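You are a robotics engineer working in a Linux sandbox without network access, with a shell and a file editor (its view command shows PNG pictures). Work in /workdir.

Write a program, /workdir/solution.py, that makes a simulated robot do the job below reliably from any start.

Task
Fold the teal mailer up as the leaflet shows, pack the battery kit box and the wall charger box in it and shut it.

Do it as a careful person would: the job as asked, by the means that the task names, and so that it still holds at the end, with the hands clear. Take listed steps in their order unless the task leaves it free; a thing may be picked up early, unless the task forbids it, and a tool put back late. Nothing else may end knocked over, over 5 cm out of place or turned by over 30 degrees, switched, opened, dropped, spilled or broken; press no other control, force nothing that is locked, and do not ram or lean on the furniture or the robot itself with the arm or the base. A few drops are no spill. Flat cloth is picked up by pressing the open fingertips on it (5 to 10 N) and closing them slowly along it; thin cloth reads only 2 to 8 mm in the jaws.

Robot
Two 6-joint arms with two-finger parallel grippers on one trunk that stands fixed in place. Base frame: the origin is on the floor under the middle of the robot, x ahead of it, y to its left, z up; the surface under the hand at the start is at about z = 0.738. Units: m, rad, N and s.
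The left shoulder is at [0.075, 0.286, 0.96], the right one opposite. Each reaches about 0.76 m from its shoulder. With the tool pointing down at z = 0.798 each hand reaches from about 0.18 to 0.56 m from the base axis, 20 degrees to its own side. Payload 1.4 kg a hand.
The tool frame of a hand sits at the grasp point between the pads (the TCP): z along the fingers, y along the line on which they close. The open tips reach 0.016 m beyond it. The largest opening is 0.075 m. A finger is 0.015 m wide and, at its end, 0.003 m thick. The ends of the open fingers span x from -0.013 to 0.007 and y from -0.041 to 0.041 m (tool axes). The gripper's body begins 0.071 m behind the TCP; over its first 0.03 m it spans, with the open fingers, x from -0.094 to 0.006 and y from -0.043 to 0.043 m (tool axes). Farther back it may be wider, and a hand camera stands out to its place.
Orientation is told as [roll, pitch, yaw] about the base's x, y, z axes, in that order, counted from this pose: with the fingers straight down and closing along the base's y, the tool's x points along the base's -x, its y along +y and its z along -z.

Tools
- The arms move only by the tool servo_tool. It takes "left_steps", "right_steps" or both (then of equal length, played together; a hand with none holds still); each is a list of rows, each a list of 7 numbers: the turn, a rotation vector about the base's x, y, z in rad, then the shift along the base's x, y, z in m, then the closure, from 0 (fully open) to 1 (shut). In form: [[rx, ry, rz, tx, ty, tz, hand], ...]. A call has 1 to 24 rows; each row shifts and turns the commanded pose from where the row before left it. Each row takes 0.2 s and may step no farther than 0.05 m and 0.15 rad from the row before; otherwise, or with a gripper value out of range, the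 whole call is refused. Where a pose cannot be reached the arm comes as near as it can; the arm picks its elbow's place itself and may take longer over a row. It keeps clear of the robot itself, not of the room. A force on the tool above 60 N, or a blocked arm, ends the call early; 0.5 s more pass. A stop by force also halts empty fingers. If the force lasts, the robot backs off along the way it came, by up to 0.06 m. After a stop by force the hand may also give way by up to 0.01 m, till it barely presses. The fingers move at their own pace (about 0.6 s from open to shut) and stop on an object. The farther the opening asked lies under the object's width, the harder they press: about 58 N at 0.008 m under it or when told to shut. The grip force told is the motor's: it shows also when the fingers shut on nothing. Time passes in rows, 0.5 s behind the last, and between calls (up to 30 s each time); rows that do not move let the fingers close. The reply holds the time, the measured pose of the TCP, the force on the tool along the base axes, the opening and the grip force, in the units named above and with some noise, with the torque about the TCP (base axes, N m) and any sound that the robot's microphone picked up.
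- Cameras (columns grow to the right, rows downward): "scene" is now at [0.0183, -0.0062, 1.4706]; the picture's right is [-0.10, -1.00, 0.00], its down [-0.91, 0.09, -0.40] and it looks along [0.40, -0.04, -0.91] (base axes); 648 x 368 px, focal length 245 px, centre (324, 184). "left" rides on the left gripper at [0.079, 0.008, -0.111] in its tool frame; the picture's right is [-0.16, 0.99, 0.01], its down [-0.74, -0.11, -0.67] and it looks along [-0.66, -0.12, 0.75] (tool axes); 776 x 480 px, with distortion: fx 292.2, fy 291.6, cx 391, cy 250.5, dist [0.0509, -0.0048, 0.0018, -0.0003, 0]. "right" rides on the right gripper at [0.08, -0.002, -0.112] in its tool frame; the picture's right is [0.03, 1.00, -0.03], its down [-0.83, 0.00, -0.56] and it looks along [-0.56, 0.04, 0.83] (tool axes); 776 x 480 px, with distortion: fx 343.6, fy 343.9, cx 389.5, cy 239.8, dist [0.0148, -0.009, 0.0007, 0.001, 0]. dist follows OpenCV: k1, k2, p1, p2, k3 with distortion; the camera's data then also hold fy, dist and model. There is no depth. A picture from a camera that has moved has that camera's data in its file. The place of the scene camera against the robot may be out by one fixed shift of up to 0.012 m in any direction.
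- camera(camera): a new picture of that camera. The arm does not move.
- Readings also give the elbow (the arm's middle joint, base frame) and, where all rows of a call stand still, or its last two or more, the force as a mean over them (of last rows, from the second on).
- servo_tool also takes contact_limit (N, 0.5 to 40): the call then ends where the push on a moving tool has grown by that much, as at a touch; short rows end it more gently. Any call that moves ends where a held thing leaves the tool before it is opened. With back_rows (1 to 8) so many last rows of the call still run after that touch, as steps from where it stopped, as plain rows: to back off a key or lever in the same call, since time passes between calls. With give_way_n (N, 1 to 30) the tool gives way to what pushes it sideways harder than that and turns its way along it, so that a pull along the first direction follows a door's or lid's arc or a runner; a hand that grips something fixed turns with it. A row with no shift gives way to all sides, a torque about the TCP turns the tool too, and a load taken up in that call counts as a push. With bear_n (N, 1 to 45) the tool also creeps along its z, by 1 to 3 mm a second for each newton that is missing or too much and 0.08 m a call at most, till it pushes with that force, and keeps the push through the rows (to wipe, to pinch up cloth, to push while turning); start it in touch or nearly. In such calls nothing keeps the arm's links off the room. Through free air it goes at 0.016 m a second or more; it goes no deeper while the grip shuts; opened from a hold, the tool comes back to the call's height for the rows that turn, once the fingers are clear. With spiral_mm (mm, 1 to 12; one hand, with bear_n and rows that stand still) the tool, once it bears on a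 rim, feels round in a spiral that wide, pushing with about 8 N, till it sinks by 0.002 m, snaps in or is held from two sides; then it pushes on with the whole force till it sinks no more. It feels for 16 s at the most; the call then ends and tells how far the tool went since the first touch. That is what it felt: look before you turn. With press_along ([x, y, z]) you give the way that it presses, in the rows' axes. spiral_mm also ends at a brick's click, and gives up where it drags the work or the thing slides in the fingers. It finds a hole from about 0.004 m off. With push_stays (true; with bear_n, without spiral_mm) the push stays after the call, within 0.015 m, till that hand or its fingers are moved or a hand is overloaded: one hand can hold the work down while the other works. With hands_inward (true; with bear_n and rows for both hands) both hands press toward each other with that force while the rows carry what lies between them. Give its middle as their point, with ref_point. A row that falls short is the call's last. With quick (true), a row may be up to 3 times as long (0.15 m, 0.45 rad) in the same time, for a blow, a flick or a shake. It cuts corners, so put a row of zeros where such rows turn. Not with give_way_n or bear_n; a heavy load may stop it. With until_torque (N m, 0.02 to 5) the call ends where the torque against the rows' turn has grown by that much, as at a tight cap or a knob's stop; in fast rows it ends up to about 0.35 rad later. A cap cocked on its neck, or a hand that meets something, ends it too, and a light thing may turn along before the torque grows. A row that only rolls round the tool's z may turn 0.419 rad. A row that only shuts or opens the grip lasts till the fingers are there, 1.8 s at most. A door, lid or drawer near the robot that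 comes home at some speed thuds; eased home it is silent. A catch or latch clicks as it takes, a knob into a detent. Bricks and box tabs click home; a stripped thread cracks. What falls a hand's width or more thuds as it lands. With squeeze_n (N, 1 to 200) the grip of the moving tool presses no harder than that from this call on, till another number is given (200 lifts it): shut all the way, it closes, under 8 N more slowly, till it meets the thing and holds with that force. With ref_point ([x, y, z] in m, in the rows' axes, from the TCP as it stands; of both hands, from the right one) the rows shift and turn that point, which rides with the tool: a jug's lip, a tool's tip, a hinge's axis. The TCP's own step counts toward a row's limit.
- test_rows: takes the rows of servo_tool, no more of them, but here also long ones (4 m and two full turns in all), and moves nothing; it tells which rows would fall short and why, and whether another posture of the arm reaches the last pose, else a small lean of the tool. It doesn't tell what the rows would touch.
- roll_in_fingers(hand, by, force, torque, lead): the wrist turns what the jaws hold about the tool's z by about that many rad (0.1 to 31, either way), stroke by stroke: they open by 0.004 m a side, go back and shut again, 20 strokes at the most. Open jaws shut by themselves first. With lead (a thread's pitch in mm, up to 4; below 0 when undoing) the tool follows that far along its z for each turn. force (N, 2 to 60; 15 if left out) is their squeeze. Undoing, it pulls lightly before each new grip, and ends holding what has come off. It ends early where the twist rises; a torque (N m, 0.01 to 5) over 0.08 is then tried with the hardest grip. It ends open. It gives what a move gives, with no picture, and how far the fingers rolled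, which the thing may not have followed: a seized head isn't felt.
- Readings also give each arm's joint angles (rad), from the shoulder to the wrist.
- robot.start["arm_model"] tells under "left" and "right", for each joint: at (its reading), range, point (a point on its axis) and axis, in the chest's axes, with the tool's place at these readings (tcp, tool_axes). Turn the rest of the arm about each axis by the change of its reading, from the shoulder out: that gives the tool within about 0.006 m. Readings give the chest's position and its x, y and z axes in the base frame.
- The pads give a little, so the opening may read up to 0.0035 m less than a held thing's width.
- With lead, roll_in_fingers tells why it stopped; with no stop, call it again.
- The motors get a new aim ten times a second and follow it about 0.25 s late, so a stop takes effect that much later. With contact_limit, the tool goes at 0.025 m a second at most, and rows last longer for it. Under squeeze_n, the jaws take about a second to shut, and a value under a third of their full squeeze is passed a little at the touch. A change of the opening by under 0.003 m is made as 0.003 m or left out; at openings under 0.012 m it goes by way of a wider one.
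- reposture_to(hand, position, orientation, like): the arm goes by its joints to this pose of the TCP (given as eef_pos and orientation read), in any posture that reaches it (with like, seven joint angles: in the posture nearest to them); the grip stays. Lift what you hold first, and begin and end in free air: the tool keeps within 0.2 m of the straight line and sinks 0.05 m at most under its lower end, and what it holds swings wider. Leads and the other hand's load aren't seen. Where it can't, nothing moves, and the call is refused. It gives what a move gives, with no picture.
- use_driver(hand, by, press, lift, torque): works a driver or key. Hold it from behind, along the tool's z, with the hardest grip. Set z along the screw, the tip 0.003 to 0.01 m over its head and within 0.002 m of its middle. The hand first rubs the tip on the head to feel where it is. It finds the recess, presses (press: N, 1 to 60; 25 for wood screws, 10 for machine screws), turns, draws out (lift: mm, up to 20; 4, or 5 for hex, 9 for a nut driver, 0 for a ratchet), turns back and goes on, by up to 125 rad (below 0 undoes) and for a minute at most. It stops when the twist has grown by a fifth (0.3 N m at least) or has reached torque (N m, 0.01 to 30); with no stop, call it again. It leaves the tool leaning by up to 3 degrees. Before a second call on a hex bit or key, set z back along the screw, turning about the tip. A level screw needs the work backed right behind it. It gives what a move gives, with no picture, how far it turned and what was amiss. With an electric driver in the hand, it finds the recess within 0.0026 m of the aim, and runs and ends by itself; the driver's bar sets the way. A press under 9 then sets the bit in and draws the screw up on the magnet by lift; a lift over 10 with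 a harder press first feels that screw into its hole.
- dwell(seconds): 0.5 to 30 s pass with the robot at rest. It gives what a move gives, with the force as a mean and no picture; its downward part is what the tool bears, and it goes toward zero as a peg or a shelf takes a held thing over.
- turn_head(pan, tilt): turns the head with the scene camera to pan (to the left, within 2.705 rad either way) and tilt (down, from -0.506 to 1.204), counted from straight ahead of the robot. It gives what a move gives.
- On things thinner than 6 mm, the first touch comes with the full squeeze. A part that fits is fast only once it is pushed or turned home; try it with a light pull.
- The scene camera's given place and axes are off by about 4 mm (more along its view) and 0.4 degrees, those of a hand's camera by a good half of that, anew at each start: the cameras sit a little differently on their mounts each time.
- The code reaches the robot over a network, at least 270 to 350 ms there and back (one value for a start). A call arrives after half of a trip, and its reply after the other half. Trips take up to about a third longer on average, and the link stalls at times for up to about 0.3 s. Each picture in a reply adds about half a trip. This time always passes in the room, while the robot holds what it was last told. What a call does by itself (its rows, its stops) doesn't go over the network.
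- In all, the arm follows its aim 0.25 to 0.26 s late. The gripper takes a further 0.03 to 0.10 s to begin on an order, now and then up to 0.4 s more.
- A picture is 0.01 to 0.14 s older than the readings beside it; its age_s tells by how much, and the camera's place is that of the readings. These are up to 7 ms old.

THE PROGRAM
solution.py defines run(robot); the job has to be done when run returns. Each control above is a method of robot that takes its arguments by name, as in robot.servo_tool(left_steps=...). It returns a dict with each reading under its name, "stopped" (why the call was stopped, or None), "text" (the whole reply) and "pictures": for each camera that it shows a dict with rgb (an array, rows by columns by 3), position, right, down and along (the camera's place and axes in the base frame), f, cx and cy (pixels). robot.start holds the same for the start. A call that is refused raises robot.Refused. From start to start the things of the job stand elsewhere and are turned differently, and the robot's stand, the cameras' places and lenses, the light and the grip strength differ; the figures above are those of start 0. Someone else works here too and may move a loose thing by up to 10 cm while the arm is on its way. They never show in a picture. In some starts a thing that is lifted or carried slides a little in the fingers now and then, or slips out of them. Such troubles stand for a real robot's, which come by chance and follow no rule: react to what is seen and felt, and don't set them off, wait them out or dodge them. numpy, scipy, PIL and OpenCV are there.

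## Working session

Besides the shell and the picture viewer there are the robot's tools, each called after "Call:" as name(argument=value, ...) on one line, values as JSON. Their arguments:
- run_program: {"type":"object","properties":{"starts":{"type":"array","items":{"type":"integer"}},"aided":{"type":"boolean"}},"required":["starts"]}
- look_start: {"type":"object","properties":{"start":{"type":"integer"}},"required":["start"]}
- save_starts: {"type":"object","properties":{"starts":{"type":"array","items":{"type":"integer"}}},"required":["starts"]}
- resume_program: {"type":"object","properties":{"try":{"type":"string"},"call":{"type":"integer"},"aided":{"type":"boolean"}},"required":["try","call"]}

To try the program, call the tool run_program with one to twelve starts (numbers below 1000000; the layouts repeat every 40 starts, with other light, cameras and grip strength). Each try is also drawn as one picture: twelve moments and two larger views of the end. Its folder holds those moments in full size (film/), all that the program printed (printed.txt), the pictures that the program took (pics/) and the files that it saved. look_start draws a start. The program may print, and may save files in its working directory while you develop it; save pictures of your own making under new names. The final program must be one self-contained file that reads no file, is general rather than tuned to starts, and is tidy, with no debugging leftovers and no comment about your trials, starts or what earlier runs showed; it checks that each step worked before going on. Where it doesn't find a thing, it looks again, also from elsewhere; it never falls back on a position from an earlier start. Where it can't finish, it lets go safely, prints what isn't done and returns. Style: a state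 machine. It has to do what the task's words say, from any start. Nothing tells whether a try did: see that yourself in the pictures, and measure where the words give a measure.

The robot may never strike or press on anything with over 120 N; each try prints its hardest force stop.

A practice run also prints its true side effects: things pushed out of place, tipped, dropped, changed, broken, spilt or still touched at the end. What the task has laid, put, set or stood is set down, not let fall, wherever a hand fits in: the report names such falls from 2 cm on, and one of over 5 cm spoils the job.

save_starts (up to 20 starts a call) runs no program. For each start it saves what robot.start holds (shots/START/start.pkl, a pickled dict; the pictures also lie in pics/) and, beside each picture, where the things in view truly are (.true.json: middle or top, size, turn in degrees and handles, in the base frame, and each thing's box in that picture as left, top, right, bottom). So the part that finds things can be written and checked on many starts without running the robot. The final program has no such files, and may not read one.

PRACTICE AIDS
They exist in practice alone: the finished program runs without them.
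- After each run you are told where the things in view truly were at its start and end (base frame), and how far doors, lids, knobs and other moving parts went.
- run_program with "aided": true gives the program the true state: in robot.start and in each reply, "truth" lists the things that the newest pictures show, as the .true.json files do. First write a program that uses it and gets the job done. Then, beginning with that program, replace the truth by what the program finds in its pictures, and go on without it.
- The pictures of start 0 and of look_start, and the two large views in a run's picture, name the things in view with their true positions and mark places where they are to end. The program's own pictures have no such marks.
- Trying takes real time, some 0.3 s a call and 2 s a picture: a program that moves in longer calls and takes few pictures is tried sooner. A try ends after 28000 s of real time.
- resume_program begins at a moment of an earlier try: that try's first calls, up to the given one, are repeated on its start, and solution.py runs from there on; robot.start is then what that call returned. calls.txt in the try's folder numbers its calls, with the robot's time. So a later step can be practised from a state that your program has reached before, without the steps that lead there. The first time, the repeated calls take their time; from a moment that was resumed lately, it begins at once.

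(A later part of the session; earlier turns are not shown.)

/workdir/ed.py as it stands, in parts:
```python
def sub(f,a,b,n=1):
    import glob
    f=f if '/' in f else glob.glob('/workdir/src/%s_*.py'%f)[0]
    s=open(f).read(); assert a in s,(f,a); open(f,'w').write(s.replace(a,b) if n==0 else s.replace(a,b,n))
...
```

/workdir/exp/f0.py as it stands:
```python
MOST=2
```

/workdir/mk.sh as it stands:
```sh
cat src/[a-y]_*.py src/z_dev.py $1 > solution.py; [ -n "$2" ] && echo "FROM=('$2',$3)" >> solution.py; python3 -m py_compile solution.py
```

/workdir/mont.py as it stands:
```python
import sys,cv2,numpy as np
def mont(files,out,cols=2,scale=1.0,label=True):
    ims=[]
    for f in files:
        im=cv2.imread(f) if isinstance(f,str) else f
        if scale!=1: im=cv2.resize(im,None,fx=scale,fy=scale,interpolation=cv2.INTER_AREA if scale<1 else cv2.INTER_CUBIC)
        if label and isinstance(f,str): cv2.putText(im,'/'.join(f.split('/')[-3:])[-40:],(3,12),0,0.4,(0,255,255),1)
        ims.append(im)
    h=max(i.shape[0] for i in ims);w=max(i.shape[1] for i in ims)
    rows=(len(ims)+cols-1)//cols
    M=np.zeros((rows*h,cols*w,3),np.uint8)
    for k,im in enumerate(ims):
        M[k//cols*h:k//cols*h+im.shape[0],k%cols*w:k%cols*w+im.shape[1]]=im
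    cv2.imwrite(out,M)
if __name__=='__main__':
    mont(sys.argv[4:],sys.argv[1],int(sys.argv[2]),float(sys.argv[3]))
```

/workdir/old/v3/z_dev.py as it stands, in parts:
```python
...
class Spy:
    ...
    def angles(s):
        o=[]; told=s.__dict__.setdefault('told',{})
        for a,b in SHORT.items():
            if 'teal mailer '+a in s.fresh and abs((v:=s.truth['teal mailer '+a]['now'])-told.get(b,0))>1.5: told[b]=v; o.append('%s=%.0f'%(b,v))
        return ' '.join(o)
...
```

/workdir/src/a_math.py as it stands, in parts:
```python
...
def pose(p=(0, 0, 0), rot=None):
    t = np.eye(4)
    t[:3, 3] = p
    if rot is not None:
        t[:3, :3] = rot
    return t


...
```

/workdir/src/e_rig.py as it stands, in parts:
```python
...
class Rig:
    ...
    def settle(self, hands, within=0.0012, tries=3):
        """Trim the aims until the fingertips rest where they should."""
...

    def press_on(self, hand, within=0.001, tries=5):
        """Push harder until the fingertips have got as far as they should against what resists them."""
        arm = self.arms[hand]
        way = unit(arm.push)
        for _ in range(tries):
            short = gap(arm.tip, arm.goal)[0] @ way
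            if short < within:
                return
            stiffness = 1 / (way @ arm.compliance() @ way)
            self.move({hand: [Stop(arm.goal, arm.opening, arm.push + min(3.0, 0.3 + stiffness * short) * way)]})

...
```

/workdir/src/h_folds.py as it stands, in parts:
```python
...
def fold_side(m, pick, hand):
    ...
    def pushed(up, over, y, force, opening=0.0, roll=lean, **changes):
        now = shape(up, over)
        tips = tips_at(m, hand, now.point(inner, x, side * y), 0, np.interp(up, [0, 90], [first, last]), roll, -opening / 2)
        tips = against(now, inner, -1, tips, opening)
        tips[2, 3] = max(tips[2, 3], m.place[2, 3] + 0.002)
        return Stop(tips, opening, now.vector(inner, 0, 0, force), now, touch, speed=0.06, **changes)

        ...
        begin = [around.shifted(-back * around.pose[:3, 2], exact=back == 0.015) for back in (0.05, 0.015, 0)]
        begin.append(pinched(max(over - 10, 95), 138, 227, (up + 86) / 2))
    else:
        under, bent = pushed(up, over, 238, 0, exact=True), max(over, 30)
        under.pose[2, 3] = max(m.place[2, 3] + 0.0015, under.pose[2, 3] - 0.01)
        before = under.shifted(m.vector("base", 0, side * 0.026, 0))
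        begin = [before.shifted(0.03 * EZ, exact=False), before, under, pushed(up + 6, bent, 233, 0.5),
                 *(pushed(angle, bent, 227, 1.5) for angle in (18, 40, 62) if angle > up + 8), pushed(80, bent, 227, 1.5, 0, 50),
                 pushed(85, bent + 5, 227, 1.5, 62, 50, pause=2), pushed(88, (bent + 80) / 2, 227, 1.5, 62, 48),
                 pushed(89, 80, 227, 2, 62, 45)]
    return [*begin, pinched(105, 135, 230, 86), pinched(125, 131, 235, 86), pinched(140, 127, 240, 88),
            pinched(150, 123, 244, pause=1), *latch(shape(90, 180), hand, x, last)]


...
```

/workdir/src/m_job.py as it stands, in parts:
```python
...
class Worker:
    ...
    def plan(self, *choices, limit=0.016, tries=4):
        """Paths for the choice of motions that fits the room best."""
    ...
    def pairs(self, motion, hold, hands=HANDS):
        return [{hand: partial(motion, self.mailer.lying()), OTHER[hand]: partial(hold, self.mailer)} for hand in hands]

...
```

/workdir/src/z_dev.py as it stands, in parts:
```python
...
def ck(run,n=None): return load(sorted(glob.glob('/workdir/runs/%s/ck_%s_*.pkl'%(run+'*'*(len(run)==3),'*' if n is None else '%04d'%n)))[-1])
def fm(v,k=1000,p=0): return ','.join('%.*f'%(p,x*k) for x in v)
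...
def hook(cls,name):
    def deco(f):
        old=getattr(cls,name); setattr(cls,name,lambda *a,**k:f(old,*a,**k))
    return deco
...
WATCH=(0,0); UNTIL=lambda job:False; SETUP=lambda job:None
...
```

View /workdir/tmp/m.png

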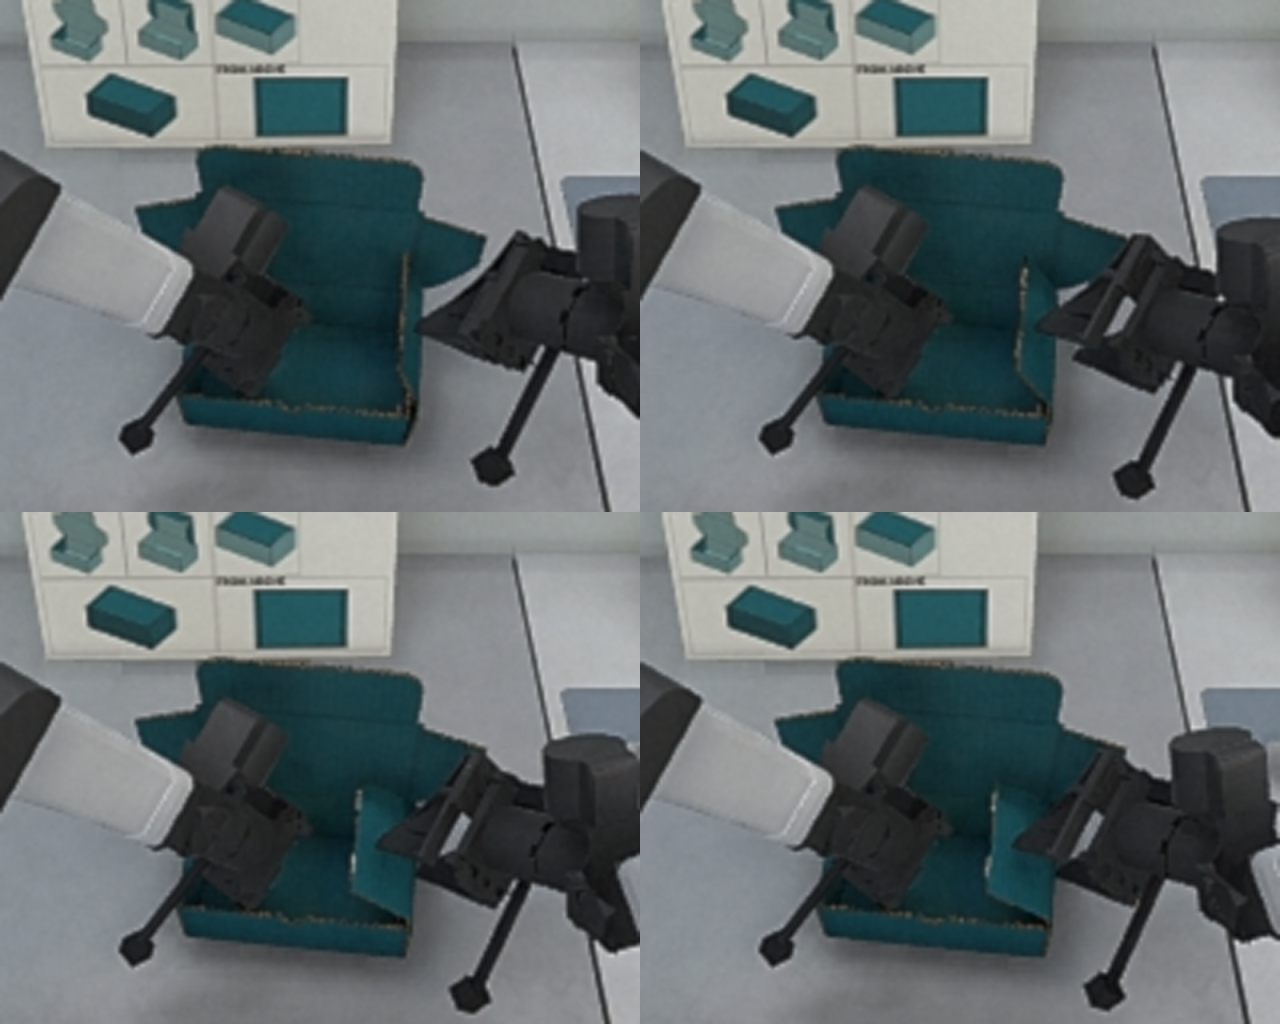

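```bash
cd /workdir && cat ed.py && python3 - <<'E'
from ed import *
sub('h','''pushed(85, bent + 5, 227, 1.5, 62, 50, pause=2), pushed(88, (bent + 80) / 2, 227, 1.5, 62, 48),
                 pushed(89, 80, 227, 2, 62, 45)]''','''pushed(85, bent + 5, 227, 1.5, 70, 50, pause=2, then="steady"), pushed(88, (bent + 80) / 2, 227, 1.5, 70, 47),
                 pushed(89, 80, 227, 2, 70, 42)]''')
sub('e','''    def press_on(self''','''    def steady(self, hand, stop):
        self.settle([hand], 0.002)

    def press_on(self''')
E
cat > exp/w1.py <<'E'
MOST=1; WATCH=(438,520,'scene','right'); STEP=True
UNTIL=lambda job:job.rig.robot.n>425
@hook(Rig,'steady')
def _(old,s,*a):
    old(s,*a); globals()['WATCH']=(0,520,'scene','right')
@hook(Rig,'ratchet')
def _(old,s,*a):
    old(s,*a); globals()['STEP']=False
E
sh mk.sh exp/w1.py 085_start2 422
```

```text
def sub(f,a,b,n=1):
    import glob
    f=f if '/' in f else glob.glob('/workdir/src/%s_*.py'%f)[0]
    s=open(f).read(); assert a in s,(f,a); open(f,'w').write(s.replace(a,b) if n==0 else s.replace(a,b,n))
def cut(f,a,b,new=''):
    import glob
    f=f if '/' in f else glob.glob('/workdir/src/%s_*.py'%f)[0]
    s=open(f).read(); i=s.index(a); j=s.index(b,i+1) if b else len(s); open(f,'w').write(s[:i]+new+s[j:])
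```

Call:
resume_program(try="085_start2", call=422, aided=true)

```text
start 2: the program ran to its end; ended at 1151 s after 75 calls; force stops 0; side effects: none; picture: runs/087_start2/film.png
truly, at the start (base frame, m): teal mailer middle [0.398, 0.146, 0.751], turned -84.0 degrees; battery kit box middle [0.638, -0.102, 0.758], turned -115.0 degrees; teal mailer inside top [0.402, 0.147, 0.752], turned -84.0 degrees; wall charger box middle [0.327, -0.211, 0.763], turned 118.0 degrees; teal mailer front wall middle [0.298, 0.136, 0.751], turned to 0.0 degrees (shut 90.0, open 0.0); teal mailer left front ear middle [0.285, 0.27, 0.751], turned to -0.0 degrees (shut 90.0, open 0.0); teal mailer left outer wall middle [0.383, 0.288, 0.751], turned to 0.0 degrees (shut 90.0, open 0.0); teal mailer back wall middle [0.499, 0.156, 0.751], turned to -0.0 degrees (shut 90.0, open 0.0); teal mailer left wall top middle [0.38, 0.326, 0.751], turned to 0.0 degrees (shut 90.0, open 0.0); teal mailer left back ear middle [0.483, 0.291, 0.751], turned to 0.0 degrees (shut 90.0, open 0.0); teal mailer right front ear middle [0.313, 0.002, 0.751], turned to -0.0 degrees (shut 90.0, open 0.0); teal mailer left inner wall middle [0.376, 0.363, 0.751], turned to 0.0 degrees (shut 90.0, open 0.0); teal mailer right outer wall middle [0.413, 0.004, 0.751], turned to 0.0 degrees (shut 90.0, open 0.0); teal mailer right wall top middle [0.417, -0.034, 0.751], turned to 0.0 degrees (shut 90.0, open 0.0); teal mailer right back ear middle [0.511, 0.022, 0.751], turned to 0.0 degrees (shut 90.0, open 0.0); teal mailer lid middle [0.598, 0.167, 0.751], turned to -0.0 degrees (shut 90.0, open 0.0)
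truly, at the end (base frame, m): teal mailer middle [0.418, 0.05, 0.751], turned -90.0 degrees; battery kit box middle [0.378, -0.477, 0.758], turned 179.0 degrees; teal mailer inside top [0.422, 0.05, 0.752], turned -90.0 degrees; wall charger box middle [0.392, -0.376, 0.763], turned 0.0 degrees; teal mailer right lid wing middle [0.478, -0.073, 0.885], turned to 0.6 degrees (shut 90.0, open 0.0); teal mailer left lid wing middle [0.48, 0.173, 0.885], turned to 1.4 degrees (shut 90.0, open 0.0); teal mailer tuck flap middle [0.471, 0.05, 0.98], turned to 0.2 degrees (shut 90.0, open 0.0); teal mailer lid middle [0.48, 0.05, 0.884], turned to 6.4 degrees (shut 90.0, open 0.0); teal mailer left wall top middle [0.419, 0.156, 0.82], turned to 81.5 degrees (shut 90.0, open 0.0); teal mailer right wall top middle [0.417, -0.055, 0.819], turned to 94.8 degrees (shut 90.0, open 0.0); teal mailer left inner wall middle [0.419, 0.152, 0.787], turned to 97.8 degrees (shut 90.0, open 0.0); teal mailer left outer wall middle [0.419, 0.159, 0.785], turned to 89.7 degrees (shut 90.0, open 0.0); teal mailer right outer wall middle [0.417, -0.058, 0.785], turned to 89.6 degrees (shut 90.0, open 0.0); teal mailer right inner wall middle [0.417, -0.052, 0.785], turned to 85.4 degrees (shut 90.0, open 0.0); teal mailer left back ear middle [0.456, 0.155, 0.784], turned to 89.6 degrees (shut 90.0, open 0.0); teal mailer right back ear middle [0.454, -0.055, 0.784], turned to 89.6 degrees (shut 90.0, open 0.0)
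truly, parts that move: teal mailer front wall turns from 90 (shut) to 0 (open) degrees: 0 at the start, 0 to 89 on the way, 89 at the end; teal mailer left front ear turns from 90 (shut) to 0 (open) degrees: -0 at the start, -0 to 89.6 on the way, 89.6 at the end; teal mailer left outer wall turns from 90 (shut) to 0 (open) degrees: 0 at the start, 0 to 89.7 on the way, 89.7 at the end; teal mailer back wall turns from 90 (shut) to 0 (open) degrees: -0 at the start, -0 to 89 on the way, 89 at the end; teal mailer left wall top turns from 90 (shut) to 0 (open) degrees: 0 at the start, 0 to 81.7 on the way, 81.5 at the end; teal mailer left back ear turns from 90 (shut) to 0 (open) degrees: 0 at the start, 0 to 89.6 on the way, 89.6 at the end; teal mailer right front ear turns from 90 (shut) to 0 (open) degrees: -0 at the start, -0 to 90 on the way, 89.6 at the end; teal mailer left inner wall turns from 90 (shut) to 0 (open) degrees: 0 at the start, 0 to 97.8 on the way, 97.8 at the end
```

```bash
cd /workdir && cat runs/087_start2/log.txt | tail -50; cut -d'|' -f1,3 runs/087_start2/moves.txt | tail -28
```

```text
resumed /workdir/runs/085_start2/ck_0422_.pkl
422 PLAN fold_side r[6,36,34,49]T3@2 l[-14,35,37,29,4]M4@1 B5@19 9s
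   442 true lT=82 lI=98 rFE=90 rBE=90 rO=90 rT=25 rI=28
   445 true lT=82 lI=98 rFE=90 rBE=90 rO=90 rT=59 rI=29
   448 true lT=82 lI=98 rFE=90 rBE=90 rO=90 rT=98 rI=26
   451 true lT=82 lI=98 rFE=90 rBE=90 rO=90 rT=99 rI=33
   454 true lT=82 lI=98 rFE=90 rBE=90 rO=90 rT=100 rI=44
   457 true lT=82 lI=98 rFE=90 rBE=90 rO=90 rT=100 rI=54
   460 true lT=82 lI=98 rFE=90 rBE=90 rO=89 rT=98 rI=64
   463 true lT=82 lI=98 rFE=90 rBE=90 rO=89 rT=95 rI=68
   466 true lT=82 lI=98 rFE=90 rBE=90 rO=89 rT=93 rI=70
   469 true lT=82 lI=98 rFE=90 rBE=90 rO=90 rT=81 rI=87
   472 true lT=82 lI=98 rFE=90 rBE=90 rO=89 rT=84 rI=84
   475 true lT=82 lI=98 rFE=90 rBE=90 rO=90 rT=69 rI=111
   478 true lT=82 lI=98 rFE=90 rBE=90 rO=90 rT=69 rI=110
   481 true lT=82 lI=98 rFE=90 rBE=90 rO=90 rT=70 rI=109
   [482] heard: click, click
   484 true lT=82 lI=98 rFE=90 rBE=90 rO=90 rT=94 rI=86
   488 true lT=82 lI=98 rFE=90 rBE=90 rO=90 rT=95 rI=85
   491 true lT=82 lI=98 rFE=90 rBE=90 rO=90 rT=95 rI=85
 497 saw 0.71   lT=90(82) lI=90(98) rFE=83(90) rBE=81(90) rO=88 rT=70(95) rI=55(85) 2s
END clear 497 real 158 cpu 15
425 
427 |r 8,-267,2 e2.4,-1.3,0.1 F-4,-3,6 p0,0,0 w0.0 q2.52
431 |r 4,-244,1 e-2.4,-3.9,-0.2 F-4,-8,7 p0,0,0 w0.0 q2.56
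436 |r -3,-104,93 e-8.9,14.4,4.9 F-0,-0,4 p-0,1,-1 w70.3 q2.49
440 |r 5,-102,74 e-1.0,-2.6,-4.6 F-4,-3,3 p-0,1,-1 w70.3 q2.44
443 |r 4,-94,56 e-1.6,-4.8,-6.3 F-2,-3,4 p-0,0,-2 w70.3 q2.39
446 |r 4,-98,35 e-2.0,-9.8,-10.6 F-1,-1,4 p0,0,-3 w64.5 q2.36
449 |r 7,-92,31 e0.9,-4.4,-3.8 F-2,-2,4 p0,0,-3 w55.8 q2.25
452 |r 8,-90,24 e2.0,-2.0,-0.7 F-1,-1,3 p0,0,-3 w47.0 q2.13
455 |r 8,-91,15 e2.1,-1.4,-1.7 F-1,-1,3 p0,0,-3 w40.3 q2.04
458 |r 8,-95,14 e2.0,10.0,1.8 F-3,-5,4 p0,-0,-3 w27.5 q2.00
461 |r 8,-95,14 e2.0,9.6,1.7 F-5,-6,7 p0,-0,-3 w26.2 q2.00
464 |r 9,-100,13 e3.0,5.3,0.9 F-2,-2,4 p0,-0,-3 w34.0 q1.99
467 |r 9,-99,13 e3.4,6.5,0.7 F-3,-4,6 p0,-0,-3 w22.7 q1.99
470 |r 9,-102,12 e3.2,3.4,-0.3 F-3,-2,5 p0,-0,-3 w29.7 q1.99
473 |r 9,-105,12 e3.2,0.0,-0.3 F-3,-2,6 p0,-0,-3 w8.5 q1.99
476 |r 5,-109,4 e-1.1,-1.8,-2.2 F-9,-2,39 p6,-0,-40 w14.3 q1.92
479 |r 5,-104,3 e-1.1,-1.4,-2.5 F-4,8,42 p7,-0,-46 w16.8 q1.98
482 |r 5,-111,1 e-1.0,-1.1,-5.0 F-12,-1,48 p8,-0,-51 w14.3 q1.91
486 |r 8,-111,94 e2.0,-6.0,-1.3 F-0,-1,-2 p0,0,0 w44.0 q1.89
489 
```

```bash
cd /workdir && sh mk.sh exp/f0.py 087_start2 497
```

```text
(no output)
```

Call:
resume_program(try="087_start2", call=497, aided=true)

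```text
start 2: the program ran to its end; ended at 1557 s after 190 calls; force stops 0; side effects: none; picture: runs/088_start2/film.png
truly, at the start (base frame, m): teal mailer middle [0.398, 0.146, 0.751], turned -84.0 degrees; battery kit box middle [0.638, -0.102, 0.758], turned -115.0 degrees; teal mailer inside top [0.402, 0.147, 0.752], turned -84.0 degrees; wall charger box middle [0.327, -0.211, 0.763], turned 118.0 degrees; teal mailer front wall middle [0.298, 0.136, 0.751], turned to 0.0 degrees (shut 90.0, open 0.0); teal mailer left front ear middle [0.285, 0.27, 0.751], turned to -0.0 degrees (shut 90.0, open 0.0); teal mailer left outer wall middle [0.383, 0.288, 0.751], turned to 0.0 degrees (shut 90.0, open 0.0); teal mailer back wall middle [0.499, 0.156, 0.751], turned to -0.0 degrees (shut 90.0, open 0.0); teal mailer left wall top middle [0.38, 0.326, 0.751], turned to 0.0 degrees (shut 90.0, open 0.0); teal mailer left back ear middle [0.483, 0.291, 0.751], turned to 0.0 degrees (shut 90.0, open 0.0); teal mailer right front ear middle [0.313, 0.002, 0.751], turned to -0.0 degrees (shut 90.0, open 0.0); teal mailer left inner wall middle [0.376, 0.363, 0.751], turned to 0.0 degrees (shut 90.0, open 0.0); teal mailer right outer wall middle [0.413, 0.004, 0.751], turned to 0.0 degrees (shut 90.0, open 0.0); teal mailer right wall top middle [0.417, -0.034, 0.751], turned to 0.0 degrees (shut 90.0, open 0.0); teal mailer right back ear middle [0.511, 0.022, 0.751], turned to 0.0 degrees (shut 90.0, open 0.0); teal mailer lid middle [0.598, 0.167, 0.751], turned to -0.0 degrees (shut 90.0, open 0.0)
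truly, at the end (base frame, m): yellow cloth middle [0.294, 0.633, 0.768], its own corners [[0.373, 0.662, 0.755], [0.336, 0.591, 0.752], [0.214, 0.595, 0.75], [0.233, 0.735, 0.752]], 29% lying open; lens ring middle [0.492, -0.475, 0.765], turned -92.0 degrees; lens ring middle [0.494, -0.43, 0.765], turned -92.0 degrees; camera module middle [0.496, -0.373, 0.768], turned -92.0 degrees; loudspeaker middle [0.541, -0.48, 0.767], turned -92.0 degrees; sim reader middle [0.542, -0.43, 0.767], turned -92.0 degrees; camera module middle [0.498, -0.328, 0.768], turned -92.0 degrees; vibration motor middle [0.544, -0.377, 0.767], turned -92.0 degrees; parts carrier middle [0.554, -0.409, 0.758], turned -92.0 degrees; white tray middle [0.541, 0.643, 0.762], turned -26.0 degrees; teal mailer left wall top middle [0.413, 0.173, 0.82], turned to 78.9 degrees (shut 90.0, open 0.0); earpiece middle [0.546, -0.33, 0.767], turned -92.0 degrees; teal mailer left outer wall middle [0.413, 0.177, 0.785], turned to 89.7 degrees (shut 90.0, open 0.0); teal mailer left lid wing middle [0.411, 0.165, 0.796], turned to 89.1 degrees (shut 90.0, open 0.0); charging coil middle [0.605, -0.497, 0.765], turned -92.0 degrees; teal mailer left inner wall middle [0.413, 0.169, 0.787], turned to 100.3 degrees (shut 90.0, open 0.0)
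truly, parts that move: teal mailer front wall turns from 90 (shut) to 0 (open) degrees: 0 at the start, 0 to 91.1 on the way, 89.9 at the end; teal mailer left front ear turns from 90 (shut) to 0 (open) degrees: -0 at the start, -0 to 89.9 on the way, 89.6 at the end; teal mailer left outer wall turns from 90 (shut) to 0 (open) degrees: 0 at the start, 0 to 90.4 on the way, 89.7 at the end; teal mailer back wall turns from 90 (shut) to 0 (open) degrees: -0 at the start, -0 to 91.1 on the way, 90.9 at the end; teal mailer left wall top turns from 90 (shut) to 0 (open) degrees: 0 at the start, 0 to 81.7 on the way, 78.9 at the end; teal mailer left back ear turns from 90 (shut) to 0 (open) degrees: 0 at the start, 0 to 89.9 on the way, 89.6 at the end; teal mailer right front ear turns from 90 (shut) to 0 (open) degrees: -0 at the start, -0 to 90 on the way, 89.6 at the end; teal mailer left inner wall turns from 90 (shut) to 0 (open) degrees: 0 at the start, 0 to 101 on the way, 100.3 at the end
```

```bash
cd /workdir && cat runs/088_start2/log.txt | tail -50
```

```text
resumed /workdir/runs/087_start2/ck_0497_.pkl
  box b 437,86 180 was 431,78 -1
556 PLAN twist_wing l[3,222,50,20] r[-30,42,25]  0s
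 572 saw 0.69   lW=53 lT=90(82) lI=90(98) 1s
572 PLAN twist_wing r[3,222,50,20] l[-24,46,43]  1s
 588 saw 0.70   lT=90(80) lI=90(100) rW=53 1s
588 PLAN twist_flap r[-12,22,42,24] l[-33,43,35]  2s
 604 saw 0.68   flap=37(50) lT=90(78) lI=90(101) 1s
604 PLAN lead_wings l[58,5,26] r[59,6,27]  0s
 622 saw 0.80   lid=49 flap=51 lW=85(88) lT=90(78) lI=90(101) rW=85(88) 1s
622 PLAN tuck_flap r[10,25] l[15,0,20,38]  0s
In state shut: something is in the way of the fingers
 637 saw 0.78   lid=30 lT=90(78) lI=90(101) 1s
 643 saw 0.74   lT=90(78) lI=90(101) 0s
  box w 429,7 1 was 439,6 0
643 PLAN tuck_flap r[13,45] l[15,0,20,38]  1s
 666 saw 0.65 @441,49/2.9  F=40(91) lid=79 flap=40 lT=90(79) lI=90(101) rW=95(89) 1s
666 PLAN drag l[-22,51,7]M12@1 r[-24,47,19]M13@1  3s
 685 saw 0.83 @424,65/1.5  F=90 lid=85 flap=19(16) lT=90(79) lI=90(100) 1s
END done 687 real 431 cpu 31
```

View /workdir/runs/088_start2/film.png

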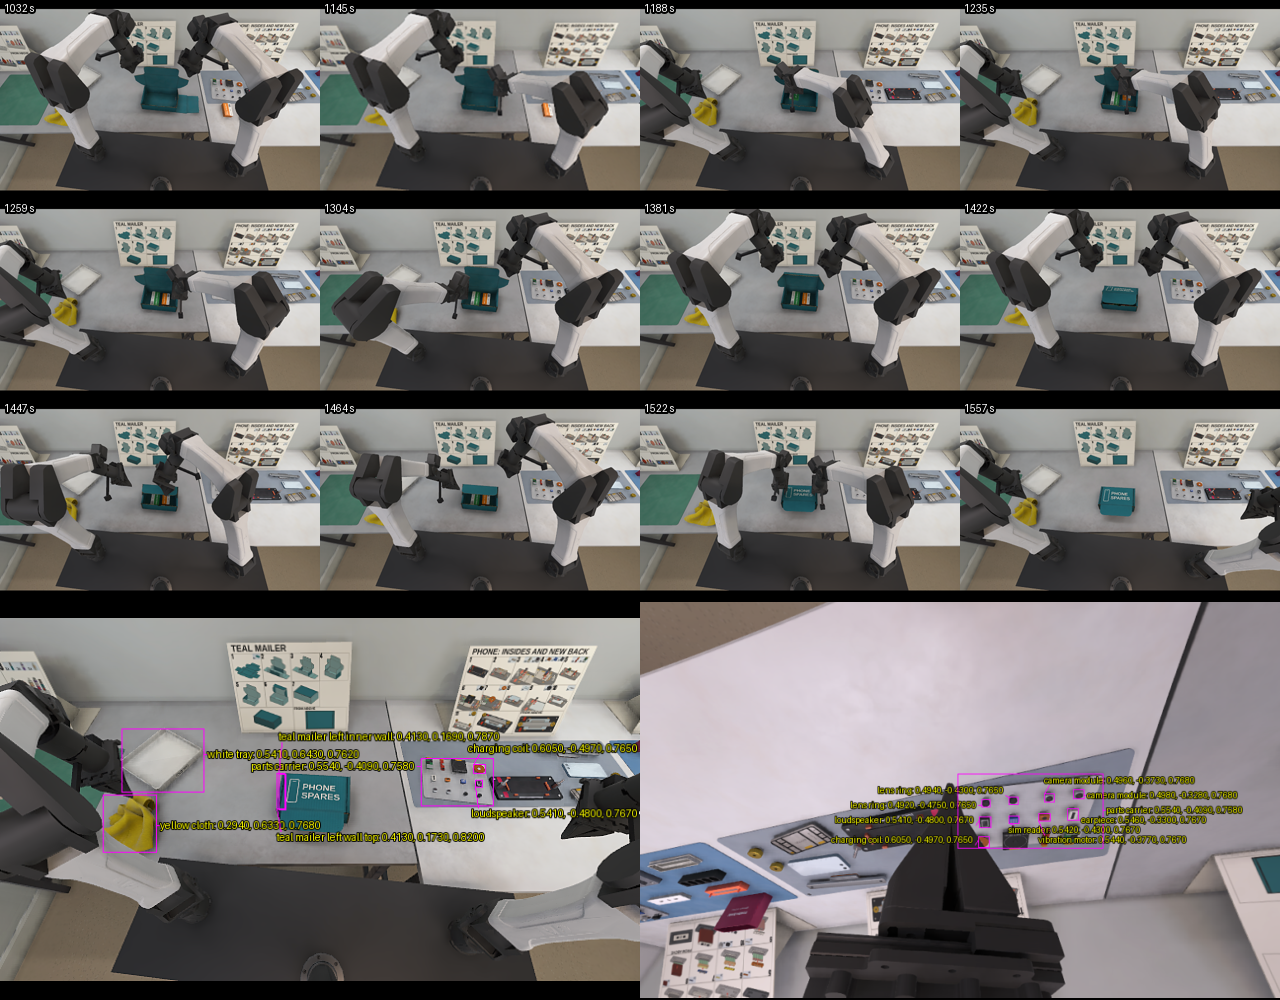

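```bash
cd /workdir && awk '$1>=604' runs/088_start2/moves.txt; ls runs/088_start2/*.pkl | xargs -n1 basename | tr '\n' ' '; ls runs/088_start2/pics | grep png | tail -22 | tr '\n' ' '
```

```text
610 |l 49,98,197 e-1.6,-0.7,0.3 F-0,0,2 p0,0,0 w74.7 q1.55 |r 51,-98,198 e0.0,0.3,1.1 F0,-1,1 p0,0,0 w74.7 q1.49
615 |l -46,110,140 e1.0,0.5,1.0 F0,-0,-2 p0,0,0 w63.5 q1.97 |r -47,-109,138 e0.0,0.3,-1.1 F-0,1,-3 p0,0,0 w64.3 q1.99
625 |l 13,105,80 e-1.8,0.3,0.1 F0,-0,1 p0,0,0 w0.0 q2.13
627 |l 15,102,73 e-0.3,-0.4,0.9 F1,1,19 p0,0,-16 w0.0 q2.14
630 |l 15,102,73 e-0.3,-0.3,0.7 F1,0,19 p0,0,-16 w0.0 q2.14 |r -62,-18,164 e-17.7,-8.1,9.9 F3,-0,5 p0,0,0 w60.2 q1.14
632 |l 16,102,74 e2.8,-0.9,2.6 F1,2,13 p0,0,-10 w0.0 q2.14 |r -55,-33,215 e0.2,1.4,0.7 F-5,-3,-2 p0,0,0 w72.2 q0.93
634 |l -13,154,172 e2.8,0.3,3.2 F0,-1,-1 p0,0,0 w0.0 q2.04
646 |l 12,105,80 e-2.5,0.2,-0.5 F-0,1,2 p0,0,0 w0.0 q2.12
650 |l 12,101,74 e-2.8,-1.2,1.5 F2,1,18 p0,0,-16 w0.0 q2.13
653 |l 12,101,74 e-2.7,-1.5,1.7 F1,0,18 p0,0,-16 w0.0 q2.13 |r -18,-14,183 e-2.3,-0.6,-2.4 F5,2,1 p0,0,0 w61.0 q0.90
659 |l 16,105,74 e1.2,2.7,1.5 F1,4,21 p0,0,-16 w0.0 q2.13 |r -57,-9,114 e7.5,4.7,3.5 F-1,0,-2 p0,0,0 w53.0 q2.02
660 |l 15,129,96 e0.1,1.1,-1.4 F-0,-0,-2 p0,0,0 w0.0 q2.09
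672 |l -24,95,70 e-2.5,-10.3,19.3 F0,2,22 p0,0,-8 w6.3 q1.77 |r -23,-93,72 e1.7,11.8,24.9 F-3,-1,22 p0,0,-8 w5.0 q1.70
673 |l -27,94,70 e4.8,-17.8,19.7 F3,-5,15 p-3,2,-8 w6.0 q1.84 |r -28,-89,72 e16.8,7.3,24.9 F5,-1,16 p-3,1,-8 w5.0 q1.76
674 |l -28,94,70 e4.1,-17.8,18.9 F4,-7,15 p-4,4,-8 w6.0 q1.84 |r -28,-89,72 e17.0,7.5,24.8 F6,-4,17 p-5,2,-8 w5.0 q1.76
675 |l -29,94,69 e3.4,-18.0,18.6 F5,-7,15 p-6,5,-8 w6.0 q1.84 |r -28,-89,72 e16.6,8.5,24.9 F7,-4,15 p-6,3,-8 w5.0 q1.76
676 |l -29,93,69 e3.2,-18.3,18.6 F7,-9,16 p-7,7,-8 w6.0 q1.85 |r -28,-89,72 e16.5,8.8,24.8 F7,-4,16 p-8,4,-8 w5.0 q1.76
677 |l -43,106,69 e-11.0,-5.3,18.4 F7,-9,16 p-8,8,-8 w5.0 q1.85 |r -44,-77,72 e0.0,19.9,24.4 F6,-3,15 p-9,4,-8 w3.5 q1.76
678 |l -33,110,102 e-1.7,-2.9,1.7 F-0,-1,-1 p0,0,0 w31.8 q1.76 |r -45,-89,98 e-0.1,7.2,1.5 F0,0,-2 p0,0,0 w32.5 q1.68
ck_0528_.pkl ck_0556_.pkl ck_0572_.pkl ck_0588_.pkl ck_0604_.pkl ck_0622_.pkl ck_0630_.pkl ck_0643_.pkl ck_0666_.pkl ck_0685_.pkl ck_0687_.pkl sight_0572.pkl sight_0588.pkl sight_0604.pkl sight_0622.pkl sight_0637.pkl sight_0643.pkl sight_0666.pkl sight_0685.pkl 668_left.png 669_right.png 670_scene.png 675_scene.png 686_left.png 687_right.png 688_scene.png 690_scene.png 701_left.png 702_right.png 703_scene.png 707_left.png 708_right.png 709_scene.png 711_scene.png 730_left.png 731_right.png 732_scene.png 737_scene.png 749_left.png 750_right.png 751_scene.png 
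```

```bash
cd /workdir && cat src/b_arm.py | sed -n 1,272p
```

```text
# ---------------------------------------------------------------- arms

JOINTS = [0, 1, 3, 4, 5, 6]
TOOL_DOWN = np.diag([-1.0, 1.0, -1.0])
TIP = pose([0, 0, 0.016])
WIDE = 75.0
EASY = np.array([0.16, 0.16, 0.43, 0.16, 0.3, 0.16])
STIFFNESS = np.array([80.0, 80, 80, 10, 10, 10])

# An arm's errors: joint zeros, base pose, sag under load, link lengths, play, camera mount.
ZERO, BASE, SAG, LENGTH, PLAY, MOUNT = (slice(0, 6), slice(6, 12), slice(12, 18), slice(18, 21),
                                        slice(21, 27), slice(27, 33))
ERROR_MEAN = np.r_[np.zeros(12), 0, 0.001, 0.0005, 0.007, 0.007, 0.005, np.zeros(3), np.full(6, -0.0015),
                   np.zeros(6)]
ERROR_SPREAD = np.r_[0.02, 0.02, 0.02, 0.05, 0.04, 0.04, np.full(3, 0.012), np.full(3, 0.015),
                     1e-6, 0.001, 0.002, 0.005, 0.005, 0.005, np.full(3, 0.005), np.full(6, 0.0012),
                     0.002, 0.002, 0.003, np.full(3, 0.004)]


def finger_balls():
    """Balls (x, y, z, radius) that fill one shut finger, in the fingertip's frame."""
    balls = []
    for depth in (1, 4, 7, 11, 16, 22, 29, 37, 46, 56, 67, 78):
        thick = np.interp(depth, [0, 20, 50, 70], [2, 7.5, 21, 29])
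        back = np.interp(depth, [0, 51, 62, 70], [-7, -50, -68, -92])
        radius = min(thick / 2, 6)
        for x in np.linspace(6 - radius, back + radius, 3 + depth // 12):
            balls += [(x, y, -depth, radius) for y in {radius, thick - radius}]
    return np.array(balls) * MM


FINGER = finger_balls()
PALM = np.array([(x, y, -97, 11) for x in np.linspace(-83, -5, 5) for y in np.linspace(-37, 37, 5)]
                + [(-44, 0, z, 30) for z in range(-125, -190, -15)] + [(-80, 0, -114, 17)]) * MM
DECK = np.array([[-0.2, -0.45, 0.795], [0.15, 0.45, 0.855]])
SHOULDER = {hand: np.array([0.06, 0.3 * side]) for hand, side in SIDE.items()}
POSTS = np.array([(*spot, z, 0.06) for spot in SHOULDER.values() for z in (0.87, 0.92, 0.97)]
                 + [(0, 0, z, 0.05) for z in np.arange(0.9, 1.5, 0.05)])


def fingers(opening):
    finger = FINGER + [0, opening / 2 * MM, 0, 0]
    return np.vstack([finger, finger * [1, -1, 1, 1]])


def carry(t, balls):
    return np.c_[apply(t, balls[:, :3]), balls[:, 3]]


def ball_gap(a, b):
    return (cdist(a[:, :3], b[:, :3]) - a[:, 3:] - b[:, 3]).min()


def block_gap(balls, low, high):
    outside = np.maximum(low - balls[:, :3], balls[:, :3] - high)
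    return (np.linalg.norm(np.maximum(outside, 0), axis=1) + np.minimum(outside.max(1), 0) - balls[:, 3]).min()


def deck_gap(balls):
    """How far an arm is from the robot's trunk, from the wrist on."""
    return min(block_gap(balls[:-14], *DECK), ball_gap(balls[:-14:2], POSTS))


def read_pose(reply, hand):
    turn = Rotation.from_euler("xyz", reply[hand + "_orientation"]).as_matrix()
    return pose(reply[hand + "_eef_pos"], turn @ TOOL_DOWN)


class Arm:
    """Kinematics of one arm, what is known of its errors, and how its soft joints trail their aim."""

    def __init__(self, start, hand):
        model = start["arm_model"][hand]
        self.hand = hand
        chest = np.round(start["chest position"], 3)
        self.q0 = np.array(model["at"])[JOINTS]
        self.points = np.array(model["point"])[JOINTS] + chest
        self.axes = unit(np.array(model["axis"])[JOINTS])
        self.low, self.high = np.array(model["range"])[JOINTS].T
        self.tcp0 = pose(model["tcp"] + chest, Rotation.from_matrix(np.array(model["tool_axes"]).T).as_matrix())
        self.mount = inv(read_pose(start, hand)) @ picture_pose(start["pictures"][hand])
        self.errors = ERROR_MEAN.copy()
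        self.sightings = []
        self.q = self.q0.copy()
        self.goal_q = self.q0.copy()
        self.aim_q = self.q0.copy()
        self.aim = self.tcp0.copy()
        self.aim_known = True
        self.way = np.zeros(6)
        self.trim = np.zeros(6)
        self.push = np.zeros(3)
        self.push_at = np.zeros(3)
        self.opening = WIDE
        self.cargo = None
        # The lag of each joint is linear in (1, load, way, way * |load|).
        self.lag = np.zeros((6, 4))
        self.lag[:, 2] = [0.006, 0.008, 0.008, 0.018, 0.014, 0.012]
        self.lag[1:3, 3] = 0.0013
        spread = [[0.004, 1e-6, 0.004, 1e-6]] + [[0.004, 0.001, 0.004, 0.0007]] * 2 + [[0.005, 0.01, 0.007, 0.01]] * 3
        self.lag_cov = np.array([np.diag(s) ** 2 for s in spread])
        self.take(start)
        aside = pose([0.27, SIDE[hand] * 0.5, 0.96], attitude(SIDE[hand] * 20, 10))
        self.rest = self.reach(aside)[0]

    def take(self, reply):
        rough = np.array(reply[self.hand + "_joint angles"])[JOINTS]
        tcp, jac = self.jacobian(rough)
        shift, turn = gap(tcp, read_pose(reply, self.hand))
        weight = np.r_[np.full(3, 1 / 0.0001), np.full(3, 1 / 0.0005)]
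        rows = np.vstack([jac * weight[:, None], np.eye(6) / 0.001])
        self.q = rough + np.linalg.lstsq(rows, np.r_[np.r_[shift, turn] * weight, np.zeros(6)], rcond=None)[0]
        self.force = np.array(reply.get(self.hand + "_mean force", reply[self.hand + "_force"]))
        self.width = reply[self.hand + "_width"]

    def chain(self, q):
        rot, shift = np.eye(3), np.zeros(3)
        points, axes = np.zeros((6, 3)), np.zeros((6, 3))
        for j in range(6):
            points[j], axes[j] = rot @ self.points[j] + shift, rot @ self.axes[j]
            rot = rot @ rotv(self.axes[j] * (q[j] - self.q0[j]))
            shift = points[j] - rot @ self.points[j]
        return pose(shift, rot) @ self.tcp0, points, axes

    def jacobian(self, q):
        tcp, points, axes = self.chain(q)
        return tcp, np.vstack([cross(axes, tcp[:3, 3] - points).T, axes.T])

    def load(self, q, push=(0, 0, 0)):
        """The torque at each joint of the arm's own weight and of a push with the fingertips."""
        tcp, p, axes = self.chain(q)
        mass = np.array([0, 1.5, 1.0, 0.45, 0.4, 0.75])
        centre = np.array([p[0], (p[1] + p[2]) / 2, (p[2] + p[3]) / 2, p[4], p[5], apply(tcp, [-0.035, 0, -0.09])])
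        moment = np.cumsum((mass[:, None] * centre)[::-1], 0)[::-1] - np.cumsum(mass[::-1])[::-1, None] * p
        weight = 9.81 * (moment[:, 0] * axes[:, 1] - moment[:, 1] * axes[:, 0])
        return weight - cross(axes, apply(tcp @ TIP, self.push_at) - p) @ push

    def true_tcp(self, q, way, errors=None, load=None):
        e = self.errors if errors is None else errors
        load = self.load(q, self.push) if load is None else load
        tcp, p, _ = self.chain(q + e[ZERO] + e[SAG] * load + e[PLAY] * way)
        tcp[:3, 3] += e[LENGTH] @ (p[[2, 3, 5]] - p[[1, 2, 3]]) - self.points[0]
        return pose(self.points[0] + e[BASE][:3], rotv(e[BASE][3:])) @ tcp

    def true_camera(self, q, way, errors=None, load=None):
        e = self.errors if errors is None else errors
        return self.true_tcp(q, way, e, load) @ self.mount @ pose(e[MOUNT][:3], rotv(e[MOUNT][3:]))

    @property
    def tip(self):
        return self.true_tcp(self.q, self.way) @ TIP

    @property
    def goal(self):
        return self.true_tcp(self.goal_q, self.way) @ TIP

    def hand_balls(self, opening):
        """Balls that fill the gripper and its camera, in the fingertips' frame."""
        case = self.mount[:3, 3] - TIP[:3, 3] - 0.011 * self.mount[:3, 2]
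        stalk = np.linspace([*case, 0.006], [-0.02, 0, case[2], 0.006], 9)
        return np.vstack([fingers(opening), PALM, stalk, [(*case, 0.017)]])

    def balls(self, q, opening, push=None, at=(0, 0, 0)):
        """Balls that fill the arm; with a push, where the robot takes its aim for that to lie."""
        tcp, p, axes = self.chain(q + (self.errors[ZERO] if push is None else self.lead(q, push, at)))
        wrist = unit(p[4] - p[5] + 0.0353 * tcp[:3, 2])
        links = [(*(p[4] + u * wrist), 0.032) for u in (0.012, 0.036)]
        links += [(*(p[3] + u * axes[3]), 0.034) for u in (-0.012, 0.012)] + [(*(p[3] + p[4]) / 2, 0.03)]
        along = unit(p[3] - p[2])
        elbow = p[2] + 0.022 * along + 0.042 * cross(along, axes[2])
        links = np.vstack([links, np.linspace([*elbow, 0.075], [*p[3], 0.025], 9)[:-1],
                           np.linspace([*p[1], 0.045], [*p[2], 0.045], 6)])
        true = self.true_tcp(q, self.way) if push is None else tcp
        return np.vstack([carry(true @ TIP, self.hand_balls(opening)), carry(true @ inv(tcp), links)])

    def solve(self, target, q, forward=None, margin=0.05):
        """Joint angles near q that bring the fingertips to the target, and by how much they miss it."""
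        forward = forward or (lambda q: self.true_tcp(q, self.way) @ TIP)
        last = np.inf
        for k in range(25):
            shift, turn = gap(forward(q), target)
            miss = np.r_[shift, 0.2 * turn]
            if miss @ miss < 1e-9 or (k > 5 and abs(miss @ miss - last) < 0.02 * last):
                break
            last = miss @ miss
            jac = self.jacobian(q)[1] * np.r_[1, 1, 1, 0.2, 0.2, 0.2][:, None]
            step = jac.T @ np.linalg.solve(jac @ jac.T + 2e-5 * np.eye(6), miss)
            q = np.clip(q + step * min(1, 0.4 / np.abs(step).max()), self.low + margin, self.high - margin)
        return q, np.sqrt(miss @ miss)

    def ideal_joints(self, target):
        """The joint angles of a faultless arm without stops for a pose of the fingertips, and how far it falls short."""
        q, p, axes = self.q0.copy(), self.points, self.axes
        centre = p[5] + axes[5] * ((p[4] - p[5]) @ axes[5])
        upper, fore, short = np.linalg.norm([p[2] - p[1], p[3] - p[2], centre - p[3]], axis=1)
        moved = target @ inv(self.tcp0 @ TIP)
        turns = [turn_about(axes[0], centre - p[0], apply(moved, centre) - p[0])]
        back = rotv(-turns[0] * axes[0])
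        wrist, rot = p[0] + back @ (apply(moved, centre) - p[0]), back @ moved[:3, :3]
        along = rot @ self.tcp0[:3, 2]
        span = wrist - short * unit(along - (along @ axes[1]) * axes[1]) - p[1]
        bend = np.arccos(np.clip((span @ span - upper ** 2 - fore ** 2) / (2 * upper * fore), -0.99, 0.99))
        elbow = bend - turn_about(axes[2], p[2] - p[1], p[3] - p[2])
        turns += [turn_about(axes[1], p[2] - p[1] + rotv(elbow * axes[2]) @ (p[3] - p[2]), span), elbow]
        done = rotv(turns[1] * axes[1]) @ rotv(elbow * axes[2])
        for j, was, wanted in ((3, cross(axes[1], self.tcp0[:3, 2]), cross(axes[1], along)), (4, self.tcp0[:3, 2], along),
                               (5, self.tcp0[:3, 0], rot @ self.tcp0[:3, 0])):
            turns.append(turn_about(axes[j], was, done.T @ wanted))
            done = done @ rotv(turns[j] * axes[j])
        middle = (self.low + self.high) / 2
        return middle + wrap(q + turns - middle), max(0, np.linalg.norm(span) - 0.995 * (upper + fore))

    def reach(self, target):
        """Joint angles for a true pose of the fingertips, and how far (about in m) it lies outside easy reach."""
        q = self.ideal_joints(target)[0]
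        error = inv(self.true_tcp(q - self.errors[ZERO], self.way) @ TIP) @ self.chain(q)[0] @ TIP
        q, short = self.ideal_joints(target @ error)
        q -= self.errors[ZERO]
        return q, short + 0.05 * (EASY - np.minimum(q - self.low, self.high - q)).max()

    def solve_read(self, target, q):
        return self.solve(target, q, lambda q: self.chain(q)[0], -0.05)[0]

    def lag_terms(self, q):
        load = self.load(q)
        return np.c_[np.ones(6), load, self.way, self.way * np.abs(load)]

    def lead(self, q, push, at=(0, 0, 0)):
        tcp, points, axes = self.chain(q)
        return cross(axes, apply(tcp @ TIP, at) - points) @ push / STIFFNESS

    def compliance(self):
        return np.array([self.jacobian(self.goal_q)[1][:3] @ self.lead(self.goal_q, axis) for axis in np.eye(3)]).T

    def row_to(self, q):
        """The aim and opening for a servo row; the aim leads the joints by their lag, so that they come to rest at q."""
        self.way = np.clip(self.way + (q - self.goal_q) / 0.003, -1, 1)
        self.goal_q = q
        lead = (self.lag_terms(q) * self.lag).sum(1) + self.trim + self.lead(q, self.push, self.push_at)
        self.aim_q = np.clip(q + lead, self.low + 0.01, self.high - 0.01)
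        return self.chain(self.aim_q)[0], self.opening

    def learn_lag(self):
        terms = self.lag_terms(self.q)
        for j in np.flatnonzero(np.abs(self.way) > 0.99):
            gain = self.lag_cov[j] @ terms[j]
            gain /= terms[j] @ gain + 0.004 ** 2
            self.lag[j] += gain * np.clip(self.aim_q[j] - self.q[j] - terms[j] @ self.lag[j], -0.03, 0.03)
            self.lag_cov[j] -= np.outer(gain, terms[j] @ self.lag_cov[j])
            self.lag_cov[j, 0, 0] += 0.0005 ** 2

    def calibrate(self, camera, cov):
        """Fit the arm's errors to the poses of its camera that this picture and the earlier ones gave."""
        whiten = np.linalg.inv(np.linalg.cholesky(cov + np.diag(np.repeat([0.0007, 0.0018], 3) ** 2)))
        self.sightings.append((self.q, self.way, self.load(self.q), camera, whiten))

        def misfit(errors):
            out = []
            for q, way, load, seen, whiten in self.sightings:
                d = inv(seen) @ self.true_camera(q, way, errors, load)
                out.append(whiten @ np.r_[d[:3, 3], logr(d[:3, :3])])
            return np.array(out)

        for k in range(5):
            now = misfit(self.errors)
            trust = np.repeat(1 / np.sqrt(1 + (now ** 2).mean(1) / (4 if k > 1 else 1e4)), 6)
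            slopes = [(misfit(self.errors + 1e-3 * step) - now).ravel() / 1e-3 for step in np.diag(ERROR_SPREAD)]
            rows = np.vstack([np.array(slopes).T * trust[:, None], np.eye(len(ERROR_MEAN))])
            wanted = np.r_[-now.ravel() * trust, (ERROR_MEAN - self.errors) / ERROR_SPREAD]
            self.errors = self.errors + ERROR_SPREAD * np.linalg.lstsq(rows, wanted, rcond=None)[0]
        return np.sqrt((misfit(self.errors) ** 2).mean(1))
```

```bash
cd /workdir && cat tmp/fe.py; cat lib.py; cd tmp && python3 - <<'E'
import sys; sys.path.insert(0,'..')
from lib import *
job=ck('088_start2',622)
np.set_printoptions(precision=2)
w,h=job.plan(*job.pairs(tuck_flap,hold_rim))
for s,q in zip(w.stops,w.joints): print(fm(s.pose[:3,3]),round(s.opening),q)
a=job.arms['right']; print(a.limits if hasattr(a,'limits') else a.__dict__.keys())
j=ck('088_start2',630); a=j.arms['right']; print(a.q,a.goal_q,a.aim_q,a.way,a.trim)
E
```

```text
import sys; sys.path.insert(0,'/workdir')
from lib import *
def show(job,mot,tries=2):
    best=None
    for sc in (0,.5,.7,.7)[:tries]:
        t=time.time(); f=job.planner.fit(mot,sc)
        if best is None or f[2]<best[2]: best=f
        if best[1]<.004: break
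    p=best[0]; b=job.planner.lacks_of(p)[-len(p[0].stops):]
    return '%s %s %s c%.1f'%(next(iter(mot.values())).func.__name__,told(p),'B%d@%d'%(b.max()/MM,b.argmax()) if b.max()>.003 else '',best[2]),p
def park(job):
    for a in job.arms.values(): a.goal_q=a.q=a.rest; a.opening=0
import glob
for _f in sorted(glob.glob('/workdir/src/[a-z]_*.py')): exec(compile(open(_f).read(),_f,'exec'))
from mont import mont
import json
def pic_of(f):
    p=json.load(open(f.replace('.png','.json'))); p['rgb']=cv2.imread(f)[...,::-1].copy(); return p
import sys
388,36,927 61 [ 0.73  0.68  1.05  1.16  1.12 -0.76]
388,36,904 61 [ 0.73  0.68  1.15  1.07  1.12 -0.76]
388,36,892 61 [ 0.73  0.68  1.19  1.02  1.12 -0.76]
393,36,882 51 [ 0.82  0.45  1.64  0.55  1.39 -0.75]
400,36,874 38 [ 0.95  0.32  2.03  0.    1.73 -0.83]
392,36,856 38 [ 1.03  0.35  2.21 -0.31  1.89 -0.88]
387,36,839 39 [ 1.08  0.43  2.31 -0.59  2.   -0.93]
373,36,837 54 [ 0.93  0.39  1.98  0.14  1.56 -0.73]
369,36,828 54 [ 0.89  0.44  1.9   0.25  1.46 -0.71]
367,36,819 54 [ 0.85  0.5   1.81  0.36  1.36 -0.71]
367,36,819 54 [ 0.85  0.5   1.81  0.36  1.36 -0.71]
367,36,859 54 [ 0.85  0.44  1.73  0.5   1.36 -0.71]
dict_keys(['hand', 'q0', 'points', 'axes', 'low', 'high', 'tcp0', 'mount', 'errors', 'sightings', 'q', 'goal_q', 'aim_q', 'aim', 'aim_known', 'way', 'trim', 'push', 'push_at', 'opening', 'cargo', 'lag', 'lag_cov', 'force', 'width', 'rest', 'fit'])
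[ 0.73  0.66  1.14  1.14  1.11 -0.74] [ 0.73  0.68  1.15  1.07  1.12 -0.76] [ 0.73  0.67  1.13  1.06  1.11 -0.75] [ 1. -1.  1. -1. -1.  1.] [ 0. -0.  0.  0.  0. -0.]
```

```bash
cd /workdir && cat > exp/w1.py <<'E'
MOST=2; WATCH=(0,9999,'scene'); STEP=True
UNTIL=lambda job:job.tries['tuck flap']>=2 or job.tries['tuck flap']==1 and job.state=='clear' and job.mailer.angles['lid']>60
E
sh mk.sh exp/w1.py 088_start2 622
```

```text
(no output)
```

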